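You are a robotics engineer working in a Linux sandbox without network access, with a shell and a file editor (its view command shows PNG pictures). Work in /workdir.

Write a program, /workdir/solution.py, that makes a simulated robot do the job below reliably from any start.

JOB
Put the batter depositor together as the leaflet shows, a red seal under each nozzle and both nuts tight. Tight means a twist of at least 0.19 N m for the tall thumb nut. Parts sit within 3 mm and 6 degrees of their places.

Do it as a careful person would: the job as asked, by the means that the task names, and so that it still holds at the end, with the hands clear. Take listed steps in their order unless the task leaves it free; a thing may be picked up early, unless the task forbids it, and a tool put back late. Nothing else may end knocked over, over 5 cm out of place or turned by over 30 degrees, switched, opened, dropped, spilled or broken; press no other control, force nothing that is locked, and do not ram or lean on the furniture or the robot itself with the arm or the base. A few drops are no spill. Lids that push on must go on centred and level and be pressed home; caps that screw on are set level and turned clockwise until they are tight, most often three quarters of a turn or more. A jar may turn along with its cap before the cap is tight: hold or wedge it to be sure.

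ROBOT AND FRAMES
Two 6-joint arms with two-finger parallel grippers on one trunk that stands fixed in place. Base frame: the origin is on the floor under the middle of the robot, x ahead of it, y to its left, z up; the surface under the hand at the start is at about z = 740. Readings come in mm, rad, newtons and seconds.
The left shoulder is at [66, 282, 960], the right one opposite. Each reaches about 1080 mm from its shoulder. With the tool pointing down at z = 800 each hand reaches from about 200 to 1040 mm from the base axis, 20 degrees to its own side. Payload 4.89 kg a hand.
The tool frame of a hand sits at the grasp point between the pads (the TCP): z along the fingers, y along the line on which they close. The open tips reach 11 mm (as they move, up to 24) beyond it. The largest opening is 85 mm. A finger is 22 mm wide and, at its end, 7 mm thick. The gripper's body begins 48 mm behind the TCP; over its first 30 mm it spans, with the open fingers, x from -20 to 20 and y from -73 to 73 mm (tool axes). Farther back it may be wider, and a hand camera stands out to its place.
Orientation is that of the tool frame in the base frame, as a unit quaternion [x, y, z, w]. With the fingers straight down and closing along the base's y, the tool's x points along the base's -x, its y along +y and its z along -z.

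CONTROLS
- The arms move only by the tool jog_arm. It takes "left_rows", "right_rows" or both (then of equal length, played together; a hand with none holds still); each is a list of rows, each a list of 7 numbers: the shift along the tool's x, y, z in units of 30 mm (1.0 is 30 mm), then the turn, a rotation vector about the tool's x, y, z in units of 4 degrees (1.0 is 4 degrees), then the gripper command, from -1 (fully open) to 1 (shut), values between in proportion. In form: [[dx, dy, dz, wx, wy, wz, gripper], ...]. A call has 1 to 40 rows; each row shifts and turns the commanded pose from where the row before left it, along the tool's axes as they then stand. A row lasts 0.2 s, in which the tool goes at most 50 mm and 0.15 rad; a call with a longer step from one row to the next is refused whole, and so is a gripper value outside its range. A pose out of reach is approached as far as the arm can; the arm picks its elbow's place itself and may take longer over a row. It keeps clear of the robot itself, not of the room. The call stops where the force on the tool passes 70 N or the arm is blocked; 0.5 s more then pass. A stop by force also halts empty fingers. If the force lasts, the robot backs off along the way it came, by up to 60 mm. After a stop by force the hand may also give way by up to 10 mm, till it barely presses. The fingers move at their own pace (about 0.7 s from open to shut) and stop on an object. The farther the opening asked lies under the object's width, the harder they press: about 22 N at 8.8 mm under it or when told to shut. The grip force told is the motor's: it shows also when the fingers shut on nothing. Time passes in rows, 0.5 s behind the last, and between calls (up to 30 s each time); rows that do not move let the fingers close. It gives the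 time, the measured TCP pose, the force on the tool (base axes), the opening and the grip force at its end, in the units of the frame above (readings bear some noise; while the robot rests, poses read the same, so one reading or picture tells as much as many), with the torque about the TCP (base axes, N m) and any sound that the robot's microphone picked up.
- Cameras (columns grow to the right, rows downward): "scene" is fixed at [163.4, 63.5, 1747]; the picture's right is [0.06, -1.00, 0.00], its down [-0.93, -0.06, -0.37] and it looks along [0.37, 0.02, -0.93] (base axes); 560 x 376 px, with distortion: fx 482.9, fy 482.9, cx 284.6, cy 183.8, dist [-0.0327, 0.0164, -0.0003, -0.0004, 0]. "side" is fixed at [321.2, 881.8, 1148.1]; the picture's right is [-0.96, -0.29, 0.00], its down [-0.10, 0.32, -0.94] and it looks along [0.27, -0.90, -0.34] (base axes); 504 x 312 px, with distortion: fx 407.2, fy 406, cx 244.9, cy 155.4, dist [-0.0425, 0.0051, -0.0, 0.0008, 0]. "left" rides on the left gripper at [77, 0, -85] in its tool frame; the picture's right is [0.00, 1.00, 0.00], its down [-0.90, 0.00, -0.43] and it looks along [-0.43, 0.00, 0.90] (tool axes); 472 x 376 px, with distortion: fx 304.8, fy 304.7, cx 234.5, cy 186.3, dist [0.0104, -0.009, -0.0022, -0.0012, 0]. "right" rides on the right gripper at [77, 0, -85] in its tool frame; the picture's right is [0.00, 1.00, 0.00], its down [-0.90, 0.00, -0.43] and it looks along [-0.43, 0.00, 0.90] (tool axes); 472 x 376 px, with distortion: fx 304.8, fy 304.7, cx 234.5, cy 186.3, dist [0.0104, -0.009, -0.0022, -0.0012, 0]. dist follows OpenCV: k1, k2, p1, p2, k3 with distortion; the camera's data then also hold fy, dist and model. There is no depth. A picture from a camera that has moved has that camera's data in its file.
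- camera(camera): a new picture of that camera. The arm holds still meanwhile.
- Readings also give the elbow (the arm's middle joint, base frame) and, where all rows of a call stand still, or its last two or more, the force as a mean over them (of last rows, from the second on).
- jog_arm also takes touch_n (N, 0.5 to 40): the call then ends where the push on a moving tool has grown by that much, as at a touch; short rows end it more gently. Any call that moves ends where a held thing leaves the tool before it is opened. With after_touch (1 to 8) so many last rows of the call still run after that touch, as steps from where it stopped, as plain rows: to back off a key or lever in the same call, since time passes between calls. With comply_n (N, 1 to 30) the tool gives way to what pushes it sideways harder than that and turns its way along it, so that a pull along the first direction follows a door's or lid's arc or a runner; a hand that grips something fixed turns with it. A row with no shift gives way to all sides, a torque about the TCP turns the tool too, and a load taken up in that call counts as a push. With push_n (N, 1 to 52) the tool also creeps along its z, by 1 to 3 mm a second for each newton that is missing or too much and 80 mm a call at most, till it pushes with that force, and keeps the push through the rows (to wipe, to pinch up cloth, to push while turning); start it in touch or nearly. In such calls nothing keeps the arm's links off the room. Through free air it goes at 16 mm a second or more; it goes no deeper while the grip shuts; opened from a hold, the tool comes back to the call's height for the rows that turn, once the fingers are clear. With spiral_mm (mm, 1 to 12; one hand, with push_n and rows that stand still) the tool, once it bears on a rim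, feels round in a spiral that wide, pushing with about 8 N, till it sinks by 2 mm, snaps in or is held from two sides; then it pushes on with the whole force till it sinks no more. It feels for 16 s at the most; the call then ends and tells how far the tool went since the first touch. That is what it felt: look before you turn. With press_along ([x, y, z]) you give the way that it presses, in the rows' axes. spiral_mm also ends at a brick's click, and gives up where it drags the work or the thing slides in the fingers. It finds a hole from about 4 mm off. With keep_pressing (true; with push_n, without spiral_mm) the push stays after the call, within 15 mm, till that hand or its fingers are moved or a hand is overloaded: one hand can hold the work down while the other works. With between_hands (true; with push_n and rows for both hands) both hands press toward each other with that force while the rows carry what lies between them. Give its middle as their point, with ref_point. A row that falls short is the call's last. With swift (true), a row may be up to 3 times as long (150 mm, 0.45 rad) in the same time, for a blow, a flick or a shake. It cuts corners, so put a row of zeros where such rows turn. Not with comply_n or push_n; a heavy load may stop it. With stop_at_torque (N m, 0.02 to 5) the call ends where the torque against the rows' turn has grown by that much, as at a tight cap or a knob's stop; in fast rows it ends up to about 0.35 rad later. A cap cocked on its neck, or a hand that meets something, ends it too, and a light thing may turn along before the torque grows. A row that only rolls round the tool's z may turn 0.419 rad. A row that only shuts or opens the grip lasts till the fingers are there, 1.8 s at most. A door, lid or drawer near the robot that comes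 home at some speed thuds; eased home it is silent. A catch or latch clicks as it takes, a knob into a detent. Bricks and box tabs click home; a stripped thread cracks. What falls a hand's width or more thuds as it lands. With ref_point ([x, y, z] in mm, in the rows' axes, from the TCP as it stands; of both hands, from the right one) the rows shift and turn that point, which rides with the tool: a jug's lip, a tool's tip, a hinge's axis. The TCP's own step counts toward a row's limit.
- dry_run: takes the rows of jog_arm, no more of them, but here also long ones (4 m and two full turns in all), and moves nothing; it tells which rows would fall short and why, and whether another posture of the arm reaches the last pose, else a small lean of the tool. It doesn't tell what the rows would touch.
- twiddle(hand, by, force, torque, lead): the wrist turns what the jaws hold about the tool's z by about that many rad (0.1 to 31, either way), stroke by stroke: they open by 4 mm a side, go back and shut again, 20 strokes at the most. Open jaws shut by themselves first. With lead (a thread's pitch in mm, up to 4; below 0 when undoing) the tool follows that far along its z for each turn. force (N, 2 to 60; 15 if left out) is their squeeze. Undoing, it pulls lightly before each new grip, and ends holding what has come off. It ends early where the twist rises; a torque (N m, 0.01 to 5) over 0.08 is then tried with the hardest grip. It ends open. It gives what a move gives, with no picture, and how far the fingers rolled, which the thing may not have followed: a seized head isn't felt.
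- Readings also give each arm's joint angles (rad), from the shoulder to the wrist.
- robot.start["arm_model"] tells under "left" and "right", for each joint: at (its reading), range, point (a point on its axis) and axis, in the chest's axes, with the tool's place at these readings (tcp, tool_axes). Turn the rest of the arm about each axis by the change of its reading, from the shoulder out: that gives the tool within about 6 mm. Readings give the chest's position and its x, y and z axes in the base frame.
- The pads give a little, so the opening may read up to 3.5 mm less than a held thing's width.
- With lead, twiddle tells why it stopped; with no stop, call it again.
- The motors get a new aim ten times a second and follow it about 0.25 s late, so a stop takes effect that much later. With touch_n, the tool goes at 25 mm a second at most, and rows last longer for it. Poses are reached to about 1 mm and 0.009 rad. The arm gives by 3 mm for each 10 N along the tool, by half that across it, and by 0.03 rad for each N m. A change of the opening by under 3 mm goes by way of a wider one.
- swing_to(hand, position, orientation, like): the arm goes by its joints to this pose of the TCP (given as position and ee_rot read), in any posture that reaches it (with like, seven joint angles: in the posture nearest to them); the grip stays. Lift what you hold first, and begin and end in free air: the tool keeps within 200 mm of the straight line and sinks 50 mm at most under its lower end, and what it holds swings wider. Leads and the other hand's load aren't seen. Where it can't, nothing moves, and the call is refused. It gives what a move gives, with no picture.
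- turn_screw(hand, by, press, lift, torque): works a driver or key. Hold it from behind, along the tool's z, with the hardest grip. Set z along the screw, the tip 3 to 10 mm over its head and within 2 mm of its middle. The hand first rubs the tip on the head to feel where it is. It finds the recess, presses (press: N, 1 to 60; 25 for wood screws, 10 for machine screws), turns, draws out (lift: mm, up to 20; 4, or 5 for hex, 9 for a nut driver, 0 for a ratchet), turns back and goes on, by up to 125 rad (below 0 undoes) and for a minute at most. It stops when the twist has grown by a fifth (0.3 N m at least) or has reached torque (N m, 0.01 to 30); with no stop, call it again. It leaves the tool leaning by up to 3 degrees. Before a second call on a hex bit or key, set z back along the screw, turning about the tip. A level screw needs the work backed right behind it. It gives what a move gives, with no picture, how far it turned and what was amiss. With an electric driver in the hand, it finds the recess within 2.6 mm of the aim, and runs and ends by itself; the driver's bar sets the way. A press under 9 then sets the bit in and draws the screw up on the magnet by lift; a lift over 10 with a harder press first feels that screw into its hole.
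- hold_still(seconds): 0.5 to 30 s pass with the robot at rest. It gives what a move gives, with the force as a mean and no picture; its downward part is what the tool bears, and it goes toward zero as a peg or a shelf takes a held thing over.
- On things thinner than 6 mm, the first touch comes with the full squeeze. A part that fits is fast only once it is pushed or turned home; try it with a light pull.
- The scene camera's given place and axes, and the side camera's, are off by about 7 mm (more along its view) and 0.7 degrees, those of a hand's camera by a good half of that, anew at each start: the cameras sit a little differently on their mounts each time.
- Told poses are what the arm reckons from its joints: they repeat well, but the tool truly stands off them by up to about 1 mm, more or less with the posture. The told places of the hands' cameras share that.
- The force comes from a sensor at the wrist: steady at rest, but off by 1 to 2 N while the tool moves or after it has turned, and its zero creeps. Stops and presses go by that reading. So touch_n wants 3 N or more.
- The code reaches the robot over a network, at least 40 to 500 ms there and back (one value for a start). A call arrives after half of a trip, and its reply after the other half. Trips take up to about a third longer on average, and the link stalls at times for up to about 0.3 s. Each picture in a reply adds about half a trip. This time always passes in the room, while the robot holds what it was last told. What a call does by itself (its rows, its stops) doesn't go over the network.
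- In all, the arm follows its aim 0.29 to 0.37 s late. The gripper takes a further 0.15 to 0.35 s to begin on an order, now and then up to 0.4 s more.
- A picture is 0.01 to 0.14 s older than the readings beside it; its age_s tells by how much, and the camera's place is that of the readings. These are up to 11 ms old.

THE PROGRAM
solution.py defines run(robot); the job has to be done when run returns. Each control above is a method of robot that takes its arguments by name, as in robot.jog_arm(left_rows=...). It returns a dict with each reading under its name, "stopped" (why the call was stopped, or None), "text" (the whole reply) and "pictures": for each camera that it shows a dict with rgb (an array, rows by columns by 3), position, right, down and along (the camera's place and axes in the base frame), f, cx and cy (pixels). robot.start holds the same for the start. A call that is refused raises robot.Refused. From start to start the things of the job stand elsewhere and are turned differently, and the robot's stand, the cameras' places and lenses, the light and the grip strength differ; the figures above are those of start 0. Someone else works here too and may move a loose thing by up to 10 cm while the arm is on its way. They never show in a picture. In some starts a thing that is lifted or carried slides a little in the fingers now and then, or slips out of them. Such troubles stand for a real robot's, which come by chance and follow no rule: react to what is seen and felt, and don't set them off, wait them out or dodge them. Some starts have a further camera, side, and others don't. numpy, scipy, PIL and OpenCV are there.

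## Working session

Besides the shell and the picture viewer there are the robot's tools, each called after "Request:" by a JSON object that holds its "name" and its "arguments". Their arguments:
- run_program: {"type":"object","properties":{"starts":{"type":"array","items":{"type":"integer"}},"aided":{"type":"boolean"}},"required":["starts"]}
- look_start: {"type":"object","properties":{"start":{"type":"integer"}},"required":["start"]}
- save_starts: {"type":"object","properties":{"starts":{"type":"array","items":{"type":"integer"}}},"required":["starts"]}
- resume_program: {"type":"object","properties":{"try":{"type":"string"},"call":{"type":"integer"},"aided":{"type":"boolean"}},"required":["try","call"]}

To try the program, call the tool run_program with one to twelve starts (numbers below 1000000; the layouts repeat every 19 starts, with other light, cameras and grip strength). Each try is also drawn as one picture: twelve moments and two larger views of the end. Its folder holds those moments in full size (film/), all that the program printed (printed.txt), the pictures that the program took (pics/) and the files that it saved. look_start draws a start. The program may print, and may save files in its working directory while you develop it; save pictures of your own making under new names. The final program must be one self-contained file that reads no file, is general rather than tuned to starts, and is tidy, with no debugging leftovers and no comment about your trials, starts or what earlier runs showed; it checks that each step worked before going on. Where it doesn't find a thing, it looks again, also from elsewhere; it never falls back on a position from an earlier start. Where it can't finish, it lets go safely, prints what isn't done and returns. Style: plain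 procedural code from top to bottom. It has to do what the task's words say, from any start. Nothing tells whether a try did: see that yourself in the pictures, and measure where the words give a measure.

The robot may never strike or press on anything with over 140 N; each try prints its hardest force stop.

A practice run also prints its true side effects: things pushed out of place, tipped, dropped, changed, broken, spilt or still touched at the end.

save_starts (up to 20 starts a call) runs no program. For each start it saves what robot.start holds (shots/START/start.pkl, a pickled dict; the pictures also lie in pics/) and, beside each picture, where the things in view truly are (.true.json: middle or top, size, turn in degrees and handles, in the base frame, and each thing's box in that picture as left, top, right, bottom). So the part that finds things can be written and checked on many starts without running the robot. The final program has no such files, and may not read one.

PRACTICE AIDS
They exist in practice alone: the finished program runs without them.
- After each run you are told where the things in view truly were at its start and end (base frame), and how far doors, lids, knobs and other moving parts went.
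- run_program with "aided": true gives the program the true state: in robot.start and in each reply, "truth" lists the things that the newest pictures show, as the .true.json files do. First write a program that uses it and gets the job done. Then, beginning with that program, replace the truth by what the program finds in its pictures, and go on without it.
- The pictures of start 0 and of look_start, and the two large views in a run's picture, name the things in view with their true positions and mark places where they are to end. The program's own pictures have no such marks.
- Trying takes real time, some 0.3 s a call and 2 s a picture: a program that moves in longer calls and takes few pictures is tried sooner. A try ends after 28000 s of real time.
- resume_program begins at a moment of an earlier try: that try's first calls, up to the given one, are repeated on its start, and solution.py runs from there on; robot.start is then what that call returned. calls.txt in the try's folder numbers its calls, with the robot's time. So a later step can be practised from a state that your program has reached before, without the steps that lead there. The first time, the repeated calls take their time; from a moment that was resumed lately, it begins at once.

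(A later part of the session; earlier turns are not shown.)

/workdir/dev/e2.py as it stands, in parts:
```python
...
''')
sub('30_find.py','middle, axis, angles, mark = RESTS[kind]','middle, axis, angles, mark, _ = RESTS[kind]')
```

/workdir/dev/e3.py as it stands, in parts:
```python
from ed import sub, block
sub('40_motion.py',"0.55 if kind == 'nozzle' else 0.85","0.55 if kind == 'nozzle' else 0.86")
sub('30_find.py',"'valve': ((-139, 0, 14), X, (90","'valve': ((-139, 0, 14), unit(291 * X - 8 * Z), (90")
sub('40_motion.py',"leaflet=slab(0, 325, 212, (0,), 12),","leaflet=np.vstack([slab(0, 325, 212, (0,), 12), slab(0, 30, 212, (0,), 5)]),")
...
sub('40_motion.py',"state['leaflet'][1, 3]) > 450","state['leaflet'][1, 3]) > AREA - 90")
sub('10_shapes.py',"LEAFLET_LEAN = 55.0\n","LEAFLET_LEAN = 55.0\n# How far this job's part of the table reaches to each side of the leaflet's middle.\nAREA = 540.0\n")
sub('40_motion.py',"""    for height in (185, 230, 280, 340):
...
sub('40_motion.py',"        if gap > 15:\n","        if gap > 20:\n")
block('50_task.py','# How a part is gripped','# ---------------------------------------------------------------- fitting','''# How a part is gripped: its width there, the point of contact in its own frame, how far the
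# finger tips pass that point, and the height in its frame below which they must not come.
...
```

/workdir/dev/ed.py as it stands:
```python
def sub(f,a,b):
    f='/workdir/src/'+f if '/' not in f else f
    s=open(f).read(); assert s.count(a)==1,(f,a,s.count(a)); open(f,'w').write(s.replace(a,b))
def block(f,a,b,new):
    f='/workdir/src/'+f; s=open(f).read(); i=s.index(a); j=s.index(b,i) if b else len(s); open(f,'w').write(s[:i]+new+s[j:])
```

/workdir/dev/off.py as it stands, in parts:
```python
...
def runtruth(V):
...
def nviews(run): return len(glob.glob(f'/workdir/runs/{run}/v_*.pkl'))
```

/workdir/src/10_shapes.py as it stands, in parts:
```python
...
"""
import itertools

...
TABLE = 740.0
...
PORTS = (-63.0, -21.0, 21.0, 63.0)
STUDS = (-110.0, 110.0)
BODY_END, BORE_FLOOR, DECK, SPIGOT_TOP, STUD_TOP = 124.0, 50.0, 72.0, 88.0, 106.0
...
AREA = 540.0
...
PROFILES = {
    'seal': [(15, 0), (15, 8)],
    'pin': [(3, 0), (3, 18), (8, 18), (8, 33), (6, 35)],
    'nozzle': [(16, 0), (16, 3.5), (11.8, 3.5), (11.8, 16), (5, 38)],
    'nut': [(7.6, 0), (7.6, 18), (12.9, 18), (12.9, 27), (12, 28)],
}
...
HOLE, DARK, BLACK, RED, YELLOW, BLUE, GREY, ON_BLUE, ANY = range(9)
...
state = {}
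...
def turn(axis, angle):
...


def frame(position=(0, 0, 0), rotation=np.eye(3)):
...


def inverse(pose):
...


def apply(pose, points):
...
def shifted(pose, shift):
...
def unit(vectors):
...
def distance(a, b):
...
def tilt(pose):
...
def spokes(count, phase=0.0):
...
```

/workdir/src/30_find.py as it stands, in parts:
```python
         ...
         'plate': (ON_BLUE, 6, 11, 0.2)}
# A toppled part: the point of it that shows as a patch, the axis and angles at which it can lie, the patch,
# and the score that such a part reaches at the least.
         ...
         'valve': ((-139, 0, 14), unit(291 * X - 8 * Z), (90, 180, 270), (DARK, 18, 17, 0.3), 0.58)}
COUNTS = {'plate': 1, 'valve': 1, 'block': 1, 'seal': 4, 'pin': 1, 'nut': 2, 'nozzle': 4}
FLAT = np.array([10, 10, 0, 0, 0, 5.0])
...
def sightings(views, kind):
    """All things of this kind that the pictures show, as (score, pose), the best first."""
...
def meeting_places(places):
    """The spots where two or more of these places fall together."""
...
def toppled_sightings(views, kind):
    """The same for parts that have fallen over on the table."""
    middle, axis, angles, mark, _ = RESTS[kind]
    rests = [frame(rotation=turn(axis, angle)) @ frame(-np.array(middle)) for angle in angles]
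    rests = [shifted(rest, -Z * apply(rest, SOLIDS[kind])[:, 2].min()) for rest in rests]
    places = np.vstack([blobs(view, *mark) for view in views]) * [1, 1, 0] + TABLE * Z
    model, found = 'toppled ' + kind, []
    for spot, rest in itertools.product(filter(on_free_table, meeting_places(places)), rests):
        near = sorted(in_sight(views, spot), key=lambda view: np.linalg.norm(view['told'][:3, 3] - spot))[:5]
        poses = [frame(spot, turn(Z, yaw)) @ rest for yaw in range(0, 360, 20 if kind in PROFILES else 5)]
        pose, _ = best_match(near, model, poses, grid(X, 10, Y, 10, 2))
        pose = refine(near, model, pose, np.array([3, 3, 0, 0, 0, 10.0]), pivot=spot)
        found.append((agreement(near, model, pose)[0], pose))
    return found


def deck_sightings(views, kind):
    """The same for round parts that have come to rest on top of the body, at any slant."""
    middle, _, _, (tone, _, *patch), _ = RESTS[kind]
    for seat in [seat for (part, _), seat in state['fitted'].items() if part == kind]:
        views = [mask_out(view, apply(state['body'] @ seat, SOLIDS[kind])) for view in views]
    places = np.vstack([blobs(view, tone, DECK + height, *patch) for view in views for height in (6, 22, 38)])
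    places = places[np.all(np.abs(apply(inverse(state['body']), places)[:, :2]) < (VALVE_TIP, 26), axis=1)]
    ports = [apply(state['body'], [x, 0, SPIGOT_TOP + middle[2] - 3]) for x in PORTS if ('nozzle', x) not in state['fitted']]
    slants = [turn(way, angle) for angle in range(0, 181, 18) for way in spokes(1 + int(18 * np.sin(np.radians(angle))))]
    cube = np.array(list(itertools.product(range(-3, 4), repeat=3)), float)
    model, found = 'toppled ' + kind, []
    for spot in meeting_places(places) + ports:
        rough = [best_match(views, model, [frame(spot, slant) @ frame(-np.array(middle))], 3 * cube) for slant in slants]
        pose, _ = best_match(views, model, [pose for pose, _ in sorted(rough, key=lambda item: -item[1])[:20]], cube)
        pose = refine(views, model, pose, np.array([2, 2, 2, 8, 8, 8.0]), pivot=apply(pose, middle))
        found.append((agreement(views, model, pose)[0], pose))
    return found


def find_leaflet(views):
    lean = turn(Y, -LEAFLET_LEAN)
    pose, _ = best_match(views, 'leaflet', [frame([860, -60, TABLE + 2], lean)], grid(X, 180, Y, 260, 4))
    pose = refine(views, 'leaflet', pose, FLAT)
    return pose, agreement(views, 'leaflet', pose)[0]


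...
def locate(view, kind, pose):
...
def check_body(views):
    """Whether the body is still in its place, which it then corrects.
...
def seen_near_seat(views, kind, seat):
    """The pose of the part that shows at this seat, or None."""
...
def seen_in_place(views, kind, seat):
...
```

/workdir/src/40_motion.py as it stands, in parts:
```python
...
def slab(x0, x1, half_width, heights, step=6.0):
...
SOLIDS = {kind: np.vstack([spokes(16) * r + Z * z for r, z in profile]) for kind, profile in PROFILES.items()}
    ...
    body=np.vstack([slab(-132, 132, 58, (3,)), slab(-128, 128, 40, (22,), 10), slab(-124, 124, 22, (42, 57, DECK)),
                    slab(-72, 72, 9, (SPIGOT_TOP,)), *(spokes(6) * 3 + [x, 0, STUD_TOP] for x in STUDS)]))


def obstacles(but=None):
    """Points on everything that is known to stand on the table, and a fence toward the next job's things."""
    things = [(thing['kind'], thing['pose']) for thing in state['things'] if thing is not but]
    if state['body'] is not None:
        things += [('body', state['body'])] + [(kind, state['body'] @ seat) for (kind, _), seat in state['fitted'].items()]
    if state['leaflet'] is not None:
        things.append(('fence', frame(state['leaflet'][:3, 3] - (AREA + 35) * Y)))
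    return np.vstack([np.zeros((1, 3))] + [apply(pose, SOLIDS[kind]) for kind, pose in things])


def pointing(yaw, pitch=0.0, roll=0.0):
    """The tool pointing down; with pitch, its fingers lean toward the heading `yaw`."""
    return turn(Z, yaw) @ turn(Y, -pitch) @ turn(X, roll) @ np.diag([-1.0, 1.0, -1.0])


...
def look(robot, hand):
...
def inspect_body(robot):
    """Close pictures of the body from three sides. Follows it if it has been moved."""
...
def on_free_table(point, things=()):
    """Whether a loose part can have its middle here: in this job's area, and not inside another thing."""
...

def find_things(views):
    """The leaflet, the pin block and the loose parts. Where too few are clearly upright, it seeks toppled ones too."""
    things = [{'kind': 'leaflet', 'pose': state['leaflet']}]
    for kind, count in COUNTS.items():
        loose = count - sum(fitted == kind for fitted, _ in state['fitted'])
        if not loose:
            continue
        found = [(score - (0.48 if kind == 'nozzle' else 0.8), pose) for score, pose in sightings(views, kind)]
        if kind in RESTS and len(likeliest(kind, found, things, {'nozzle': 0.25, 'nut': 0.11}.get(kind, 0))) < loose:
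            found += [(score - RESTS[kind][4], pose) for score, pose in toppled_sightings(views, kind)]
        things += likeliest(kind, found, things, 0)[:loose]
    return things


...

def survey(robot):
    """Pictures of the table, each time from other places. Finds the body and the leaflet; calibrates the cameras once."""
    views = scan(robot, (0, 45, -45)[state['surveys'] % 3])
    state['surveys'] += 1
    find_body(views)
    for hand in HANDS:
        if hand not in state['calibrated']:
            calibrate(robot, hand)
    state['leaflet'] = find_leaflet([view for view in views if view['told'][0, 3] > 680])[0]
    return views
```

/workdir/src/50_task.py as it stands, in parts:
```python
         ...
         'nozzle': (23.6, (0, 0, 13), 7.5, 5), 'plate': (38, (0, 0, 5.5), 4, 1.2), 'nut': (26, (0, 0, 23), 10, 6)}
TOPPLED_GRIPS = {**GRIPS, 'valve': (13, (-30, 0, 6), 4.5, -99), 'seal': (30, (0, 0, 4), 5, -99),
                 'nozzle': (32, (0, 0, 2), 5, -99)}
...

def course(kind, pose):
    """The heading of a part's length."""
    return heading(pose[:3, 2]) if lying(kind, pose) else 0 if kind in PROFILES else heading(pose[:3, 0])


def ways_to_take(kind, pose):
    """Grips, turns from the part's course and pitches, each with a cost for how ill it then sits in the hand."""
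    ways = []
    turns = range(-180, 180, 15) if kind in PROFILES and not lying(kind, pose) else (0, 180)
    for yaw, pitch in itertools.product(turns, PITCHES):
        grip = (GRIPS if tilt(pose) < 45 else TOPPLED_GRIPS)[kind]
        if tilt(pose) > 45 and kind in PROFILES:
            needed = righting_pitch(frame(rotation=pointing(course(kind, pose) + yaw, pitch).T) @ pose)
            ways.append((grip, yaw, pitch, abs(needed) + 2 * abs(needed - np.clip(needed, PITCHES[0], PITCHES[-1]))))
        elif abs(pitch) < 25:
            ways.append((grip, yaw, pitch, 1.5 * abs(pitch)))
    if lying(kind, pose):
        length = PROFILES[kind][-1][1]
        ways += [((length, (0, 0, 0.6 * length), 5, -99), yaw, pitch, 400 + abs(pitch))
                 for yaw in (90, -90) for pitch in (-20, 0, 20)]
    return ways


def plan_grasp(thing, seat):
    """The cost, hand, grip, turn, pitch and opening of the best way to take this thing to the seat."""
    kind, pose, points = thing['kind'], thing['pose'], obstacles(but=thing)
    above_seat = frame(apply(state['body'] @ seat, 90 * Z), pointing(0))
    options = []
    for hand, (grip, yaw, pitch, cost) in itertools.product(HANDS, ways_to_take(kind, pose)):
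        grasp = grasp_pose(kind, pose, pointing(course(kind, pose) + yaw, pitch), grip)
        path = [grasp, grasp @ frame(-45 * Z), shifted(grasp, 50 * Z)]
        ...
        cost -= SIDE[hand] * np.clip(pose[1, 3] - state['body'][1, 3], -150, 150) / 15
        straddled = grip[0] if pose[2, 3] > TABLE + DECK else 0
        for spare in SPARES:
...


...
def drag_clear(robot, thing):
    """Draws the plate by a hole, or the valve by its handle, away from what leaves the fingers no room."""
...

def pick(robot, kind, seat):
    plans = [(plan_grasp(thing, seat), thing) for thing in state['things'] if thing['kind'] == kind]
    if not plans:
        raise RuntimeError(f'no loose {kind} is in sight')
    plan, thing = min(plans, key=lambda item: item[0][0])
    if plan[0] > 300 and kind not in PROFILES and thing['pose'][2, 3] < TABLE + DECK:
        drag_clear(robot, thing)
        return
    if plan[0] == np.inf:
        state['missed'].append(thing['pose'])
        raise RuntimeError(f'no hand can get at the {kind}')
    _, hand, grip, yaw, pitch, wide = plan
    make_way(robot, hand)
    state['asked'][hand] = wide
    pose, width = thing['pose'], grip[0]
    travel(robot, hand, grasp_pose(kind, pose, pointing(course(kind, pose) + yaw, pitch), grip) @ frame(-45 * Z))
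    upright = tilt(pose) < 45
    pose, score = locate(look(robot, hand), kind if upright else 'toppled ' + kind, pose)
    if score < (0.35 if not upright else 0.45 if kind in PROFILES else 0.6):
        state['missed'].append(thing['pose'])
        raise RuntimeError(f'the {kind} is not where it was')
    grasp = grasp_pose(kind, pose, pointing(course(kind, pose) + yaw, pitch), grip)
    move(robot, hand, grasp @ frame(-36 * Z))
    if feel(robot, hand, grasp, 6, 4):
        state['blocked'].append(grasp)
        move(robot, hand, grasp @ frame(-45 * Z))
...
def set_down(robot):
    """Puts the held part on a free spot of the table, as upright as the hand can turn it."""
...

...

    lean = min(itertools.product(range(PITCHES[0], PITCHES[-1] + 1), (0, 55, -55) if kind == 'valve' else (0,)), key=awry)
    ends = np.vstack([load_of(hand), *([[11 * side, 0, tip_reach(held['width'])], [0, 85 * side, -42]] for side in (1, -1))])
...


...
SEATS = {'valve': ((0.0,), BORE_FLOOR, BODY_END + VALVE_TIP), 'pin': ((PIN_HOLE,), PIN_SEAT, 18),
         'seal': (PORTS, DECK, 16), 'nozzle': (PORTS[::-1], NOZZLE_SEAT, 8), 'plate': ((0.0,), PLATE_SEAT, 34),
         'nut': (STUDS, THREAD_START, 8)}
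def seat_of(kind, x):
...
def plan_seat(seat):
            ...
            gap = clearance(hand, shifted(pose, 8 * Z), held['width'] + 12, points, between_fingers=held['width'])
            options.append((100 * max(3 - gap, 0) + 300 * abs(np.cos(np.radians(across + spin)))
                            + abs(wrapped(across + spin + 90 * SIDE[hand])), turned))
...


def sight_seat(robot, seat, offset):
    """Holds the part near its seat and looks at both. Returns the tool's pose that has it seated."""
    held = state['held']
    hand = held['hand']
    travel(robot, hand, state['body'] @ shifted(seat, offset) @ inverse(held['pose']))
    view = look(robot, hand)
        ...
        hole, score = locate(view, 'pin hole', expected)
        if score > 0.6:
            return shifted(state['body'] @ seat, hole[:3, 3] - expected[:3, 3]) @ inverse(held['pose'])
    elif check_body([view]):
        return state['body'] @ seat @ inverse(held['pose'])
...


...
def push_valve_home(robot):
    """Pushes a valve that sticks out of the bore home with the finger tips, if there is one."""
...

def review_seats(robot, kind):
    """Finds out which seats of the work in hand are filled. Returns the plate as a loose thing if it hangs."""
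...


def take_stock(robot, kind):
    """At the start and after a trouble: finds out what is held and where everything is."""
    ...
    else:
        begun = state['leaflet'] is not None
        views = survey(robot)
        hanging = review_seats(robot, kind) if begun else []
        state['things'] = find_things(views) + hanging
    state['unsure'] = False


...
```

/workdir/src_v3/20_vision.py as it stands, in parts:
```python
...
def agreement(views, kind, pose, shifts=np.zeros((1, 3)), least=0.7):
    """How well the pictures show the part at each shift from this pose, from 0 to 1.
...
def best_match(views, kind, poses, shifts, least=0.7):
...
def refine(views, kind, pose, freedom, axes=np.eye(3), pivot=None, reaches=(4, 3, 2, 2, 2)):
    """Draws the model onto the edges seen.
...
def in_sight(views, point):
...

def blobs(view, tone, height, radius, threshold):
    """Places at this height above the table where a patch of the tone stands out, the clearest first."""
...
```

```bash
cd /workdir/dev; python3 - <<'E'
from ed import *
block('30_find.py','def deck_sightings','def find_leaflet','''def slanted_sighting(views, kind, things):
    """The best score and pose of a round part that leans on something or lies on top of it, at any slant."""
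    middle, _, _, (tone, _, *patch) = RESTS[kind]
    known = [apply(pose, SOLIDS[part]) for part, pose in placed(things) if part in PROFILES or part == 'leaflet']
    places = np.zeros((0, 3))
    for view in views:
        rest = functools.reduce(mask_out, known, view)
        for height in (12, 35, DECK + 6, DECK + 22, DECK + 38):
            places = np.vstack([places, *(place for place in blobs(view, tone, height, *patch) if in_sight([rest], place))])
    spots = [spot for spot in meeting_places(places) if abs(spot[1] - state['leaflet'][1, 3]) < AREA - 90]
    spots = sorted(spots[:30], key=lambda spot: np.linalg.norm(spot - state['body'][:3, 3]))[:14]
    if kind == 'nozzle':
        spots = [apply(state['body'], [x, 0, SPIGOT_TOP + 9]) for x in PORTS if (kind, x) not in state['fitted']] + spots[:6]
    slants = [turn(way, angle) for angle in range(0, 91 if kind == 'seal' else 181, 18)
              for way in spokes(1 + int(18 * np.sin(np.radians(angle))))]
    cube = np.array(list(itertools.product(range(-3, 4), repeat=3)), float)
    model, found = 'toppled ' + kind, [(0, None)]
    for spot in spots:
        near = nearest_views(views, spot)[:3]
        rough = [best_match(near, model, [frame(spot, slant) @ frame(-np.array(middle))], 3 * cube) for slant in slants]
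        pose, _ = best_match(near, model, [pose for pose, _ in sorted(rough, key=lambda item: -item[1])[:20]], cube)
        pose = refine(near, model, pose, np.array([2, 2, 2, 8, 8, 8.0]), pivot=apply(pose, middle))
        if all(np.linalg.norm(apply(pose, SOLIDS[kind]).mean(axis=0) - other.mean(axis=0)) > 8 for other in known):
            found.append((agreement(near, model, pose)[0], pose))
    return max(found, key=lambda item: item[0])


''')
sub('30_find.py',"near = sorted(in_sight(views, spot), key=lambda view: np.linalg.norm(view['told'][:3, 3] - spot))[:5]","near = nearest_views(views, spot)[:5]")
sub('20_vision.py',"def blobs(","""def nearest_views(views, point):
    return sorted(in_sight(views, point), key=lambda view: np.linalg.norm(view['told'][:3, 3] - point))


def blobs(""")
sub('10_shapes.py',"import itertools","import functools\nimport itertools")
block('30_find.py','# A toppled part: the point','COUNTS = ','''# A toppled part: the point of it that shows as a patch, the axis and angles at which it can lie, and the patch.
RESTS = {'seal': ((0, 0, 4), Y, (90,), (RED, 12, 12, 0.12)),
         'pin': ((0, 0, 26), Y, (90, 180), (YELLOW, 8, 9, 0.25)),
         'nozzle': ((0, 0, 12), Y, (109,), (GREY, 12, 16, 0.03)),
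         'nut': ((0, 0, 18), Y, (74, 90, 180), (DARK, 12, 14, 0.3)),
         'valve': ((-139, 0, 14), unit(291 * X - 8 * Z), (90, 180, 270), (DARK, 18, 17, 0.3))}
# The least score for a sighting of a thing upright, toppled and at a slant.
LEAST = {'plate': (0.7,), 'block': (0.8,), 'valve': (0.8, 0.58), 'seal': (0.8, 0.62, 0.6), 'pin': (0.8, 0.45, 0.45),
         'nut': (0.8, 0.65, 0.75), 'nozzle': (0.48, 0.41, 0.58)}
''')
sub('30_find.py','middle, axis, angles, mark, _ = RESTS[kind]','middle, axis, angles, mark = RESTS[kind]')
block('40_motion.py','def obstacles','def pointing','''def placed(things):
    """The kinds and poses of these things and of the parts fitted so far."""
    return ([(thing['kind'], thing['pose']) for thing in things]
            + [(kind, state['body'] @ seat) for (kind, _), seat in state['fitted'].items()])


def obstacles(but=None):
    """Points on everything that is known to stand on the table, and a fence toward the next job's things."""
    things = placed(thing for thing in state['things'] if thing is not but)
    if state['body'] is not None:
        things.append(('body', state['body']))
    if state['leaflet'] is not None:
        things.append(('fence', frame(state['leaflet'][:3, 3] - (AREA + 35) * Y)))
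    return np.vstack([np.zeros((1, 3))] + [apply(pose, SOLIDS[kind]) for kind, pose in things])


''')
sub('40_motion.py',"""                    slab(-72, 72, 9, (SPIGOT_TOP,)), *(spokes(6) * 3 + [x, 0, STUD_TOP] for x in STUDS)]))""",
"""                    *(spokes(12) * 9 + [x, 0, SPIGOT_TOP - 2] for x in PORTS),
                    *(spokes(6) * 3 + [x, 0, z] for x in STUDS for z in (STUD_TOP, STUD_TOP - 12))]))""")
block('40_motion.py','def find_things','def survey','''def find_things(views, close_views):
    """The leaflet, the pin block and the loose parts. Where too few are clearly upright, it seeks toppled ones too."""
    things = [{'kind': 'leaflet', 'pose': state['leaflet']}]
    for kind, count in COUNTS.items():
        loose = count - sum(fitted == kind for fitted, _ in state['fitted'])
        if not loose:
            continue
        found = [(score - LEAST[kind][0], pose) for score, pose in sightings(views, kind)]
        if kind in RESTS and len(likeliest(kind, found, things, {'nozzle': 0.25, 'nut': 0.11}.get(kind, 0))) < loose:
            found += [(score - LEAST[kind][1], pose) for score, pose in toppled_sightings(views, kind)]
        chosen, clear = likeliest(kind, found, things, 0), likeliest(kind, found, things, 0.1)
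        if kind in PROFILES and close_views and len(clear) < loose:
            score, pose = slanted_sighting(views + close_views, kind, things + clear)
            if score > LEAST[kind][2] and all(distance(pose, thing['pose']) > 20 for thing in chosen):
                chosen.insert(0, {'kind': kind, 'pose': pose})
        things += chosen[:loose]
    return things


def likeliest(kind, found, things, least):
    """The sightings that can all be true, best first. Far ones must be clearer; those that proved false come last."""
    def doubt(pose):
        return 0.15 * sum(distance(pose, other) < 12 and abs(tilt(pose) - tilt(other)) < 8 for other in state['missed'])

    found = [(margin - 0.1 * (abs(pose[1, 3] - state['leaflet'][1, 3]) > AREA - 90), pose) for margin, pose in found]
    chosen = []
    for margin, pose in sorted(found, key=lambda sighting: doubt(sighting[1]) - sighting[0]):
        if margin > least and on_free_table(apply(pose, SOLIDS[kind].mean(axis=0)), things + chosen):
            chosen.append({'kind': kind, 'pose': pose})
    return chosen


''')
sub('50_task.py',"'valve': (13, (-30, 0, 6), 4.5, -99), 'seal': (30, (0, 0, 4), 5, -99),","'valve': (13, (-30, 0, 6), 3, -99), 'seal': (30, (0, 0, 4), 3, -99),")
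sub('50_task.py',"(0, 55, -55)","(0, 48, -48)")
sub('50_task.py',"""        if tilt(pose) > 45 and kind in PROFILES:
""","""        if tilt(pose) > 8 and kind in PROFILES:
""")
sub('50_task.py',"""def course(kind, pose):""","""def on_body(pose):
    return pose[2, 3] > TABLE + BORE_FLOOR


def course(kind, pose):""")
sub('50_task.py',"straddled = grip[0] if pose[2, 3] > TABLE + DECK else 0","straddled = grip[0] if on_body(pose) else 0")
block('50_task.py','def pick(robot','    _, hand, grip, yaw, pitch, wide = plan','''def pick(robot, kind, seat):
    """Takes the handiest part of this kind; one astray on the body goes first. If none is free, it makes room."""
    plans = [(plan_grasp(thing, seat), thing) for thing in state['things'] if thing['kind'] == kind]
    if not plans:
        raise RuntimeError(f'no loose {kind} is in sight')
    plan, thing = min(plans, key=lambda item: item[0][0] - 1000 * on_body(item[1]['pose']))
    if plan[0] > 300 and kind not in PROFILES and not on_body(thing['pose']):
        drag_clear(robot, thing)
    elif plan[0] < np.inf:
        take(robot, thing, plan)
    else:
        plans = [(plan_grasp(other, seat), other) for other in state['things']
                 if other['kind'] in PROFILES and distance(other['pose'], thing['pose']) < 60]
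        plans = [(plan, other) for plan, other in plans if plan[0] < np.inf]
        if not plans:
            state['missed'].append(thing['pose'])
            raise RuntimeError(f'no hand can get at the {kind}')
        plan, other = min(plans, key=lambda item: distance(item[1]['pose'], thing['pose']))
        take(robot, other, plan)
        set_down(robot)


def take(robot, thing, plan):
    kind, pose = thing['kind'], thing['pose']
''')
sub('50_task.py',"    pose, width = thing['pose'], grip[0]\n","    width = grip[0]\n")
sub('50_task.py',"""    upright = tilt(pose) < 45
    pose, score = locate(look(robot, hand), kind if upright else 'toppled ' + kind, pose)
    if score < (0.35 if not upright else 0.45 if kind in PROFILES else 0.6):
""","""    upright = kind == 'plate' or tilt(pose) < 8
    pose, score = locate(look(robot, hand), kind if upright else 'toppled ' + kind, pose)
    if score < (0.58 if upright else LEAST[kind][1]):
""")
sub('50_task.py',"""        if score > 0.6:
            return shifted(state['body'] @ seat, hole[:3, 3] - expected[:3, 3]) @ inverse(held['pose'])
    elif check_body([view]):""","""        if score > 0.75:
            return shifted(state['body'] @ seat, hole[:3, 3] - expected[:3, 3]) @ inverse(held['pose'])
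    if check_body([view]) or held['tries'] > 1:""")
sub('50_task.py','''    """Holds the part near its seat and looks at both. Returns the tool's pose that has it seated."""''','''    """Holds the part near its seat and looks at both. Returns the tool's pose that has it seated.

    A second try follows a look at the body from all sides, so it goes ahead even if the hand hides the body.
    """''')
sub('50_task.py',"options.append((100 * max(3 - gap, 0) + 300","options.append((100 * max(3 - gap, 0) + 1000 * (gap <= 0) + 300")
block('50_task.py','def review_seats','def take_stock','''def review_seats(views, kind):
    """Finds out which seats of the work in hand are filled. Returns the plate as a loose thing if it hangs."""
    hanging = []
    for part in ('nozzle', 'plate') if kind == 'plate' else (kind if kind in SEATS else 'nut',):
        for x in SEATS[part][0]:
            seat = state['fitted'].get((part, x), seat_of(part, x))
            pose = seen_near_seat(views, part, seat)
            if seen_in_place(views, part, seat):
                state['fitted'][part, x] = seat
            elif pose is None:
                state['fitted'].pop((part, x), None)
            elif part == 'plate':
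                hanging.append({'kind': part, 'pose': pose})
    return hanging


''')
sub('50_task.py',"""    else:
        begun = state['leaflet'] is not None
        views = survey(robot)
        hanging = review_seats(robot, kind) if begun else []
        state['things'] = find_things(views) + hanging
""","""    elif state['leaflet'] is None:
        state['things'] = find_things(survey(robot), [])
    else:
        views = survey(robot)
        if kind == 'valve':
            push_valve_home(robot)
        close_views = inspect_body(robot)
        hanging = review_seats(close_views, kind)
        state['things'] = find_things(views, close_views) + hanging
""")
E
cat > t20.py <<'E'
from sv import *
CZ={'seal':(0,0,4),'pin':(0,0,17.5),'nozzle':(0,0,19),'nut':(0,0,14),'plate':(0,0,4),'valve':(-1,0,14),'block':(0,0,11)}
import re
for a in sys.argv[1:]:
    run,n,kind=a.split(':'); n=int(n)%nviews(run); k=1 if kind=='valve' else 0
    V=[view(run,n+j-k) for j in range(-12,0)]; C=[view(run,n+j) for j in range(3)]; check_body(C); T=runtruth(V+C)
    t0=time.time(); state['missed']=[]; h=review_seats(C,kind); state['things']=th=find_things(V,C)+h
    def tt(kind,p):
        c=apply(p,CZ[kind]); d,t,n=min([(np.linalg.norm(q-c),t['tilt'],n) for n,q,t in T]); return (f"T{t}e{d:.0f}" if n==kind else n[:6]) if d<30 else 'X'
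    print(a,[(t['tilt'],int(c[2])) for n,c,t in T if n==kind],[x for k,x in state['fitted'] if k==kind],'t%.0f'%(time.time()-t0))
    for t in th:
        if t['kind']==kind:
            p=plan_grasp(t,seat_of(kind,0)); print('   ',round(tilt(t['pose'])),tt(kind,t['pose']),np.round(p[0]),p[1:2],p[2:3] and p[2][0],p[3:],flush=True)
E
python3 t20.py 019_start57:-3:nut 019_start57:53:seal 019_start58:66:seal > o1 2>&1 & python3 t20.py 019_start62:-3:seal 019_start58:-3:seal 018_start30:-3:plate 019_start58:79:seal; wait; cat o1
```

```text
019_start62:-3:seal [(0, 816), (0, 816), (19, 820), (18, 827)] [-21.0, 21.0] t54
    18 T18e1 25.0 ('right',) 30 (180, 16, 44.0)
019_start58:-3:seal [(0, 816), (90, 755), (0, 816), (0, 816)] [-63.0, -21.0, 21.0] t25
    90 T90e1 inf () () ()
018_start30:-3:plate [(172, 747)] [] t12
    0 T172e3 inf () () ()
019_start58:79:seal [(0, 744), (47, 825), (0, 744), (0, 744), (0, 875), (0, 816), (1, 873), (42, 825), (23, 966), (15, 963), (25, 966), (90, 755), (0, 816), (1, 874), (0, 816)] [-63.0, -21.0, 21.0] t98
    0 T0e0 -1.0 ('left',) 30 (-45, 0, 44.0)
019_start57:-3:nut [(0, 852), (0, 846)] [-110.0] t76
019_start57:53:seal [(0, 744), (0, 744), (27, 827), (0, 816)] [-63.0] t47
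    26 T27e1 67.0 ('right',) 30 (0, 8, 44.0)
    0 T0e0 -6.0 ('left',) 30 (-60, 0, 44.0)
    0 T0e1 -8.0 ('left',) 30 (-90, 0, 44.0)
019_start58:66:seal [(0, 744), (47, 825), (0, 744), (0, 744)] [] t43
    47 T47e1 40.0 ('right',) 30 (180, 35, 44.0)
    0 T0e1 -1.0 ('left',) 30 (-45, 0, 44.0)
    0 T0e1 -10.0 ('left',) 30 (-60, 0, 44.0)
    0 T0e1 -10.0 ('left',) 30 (-60, 0, 44.0)
```

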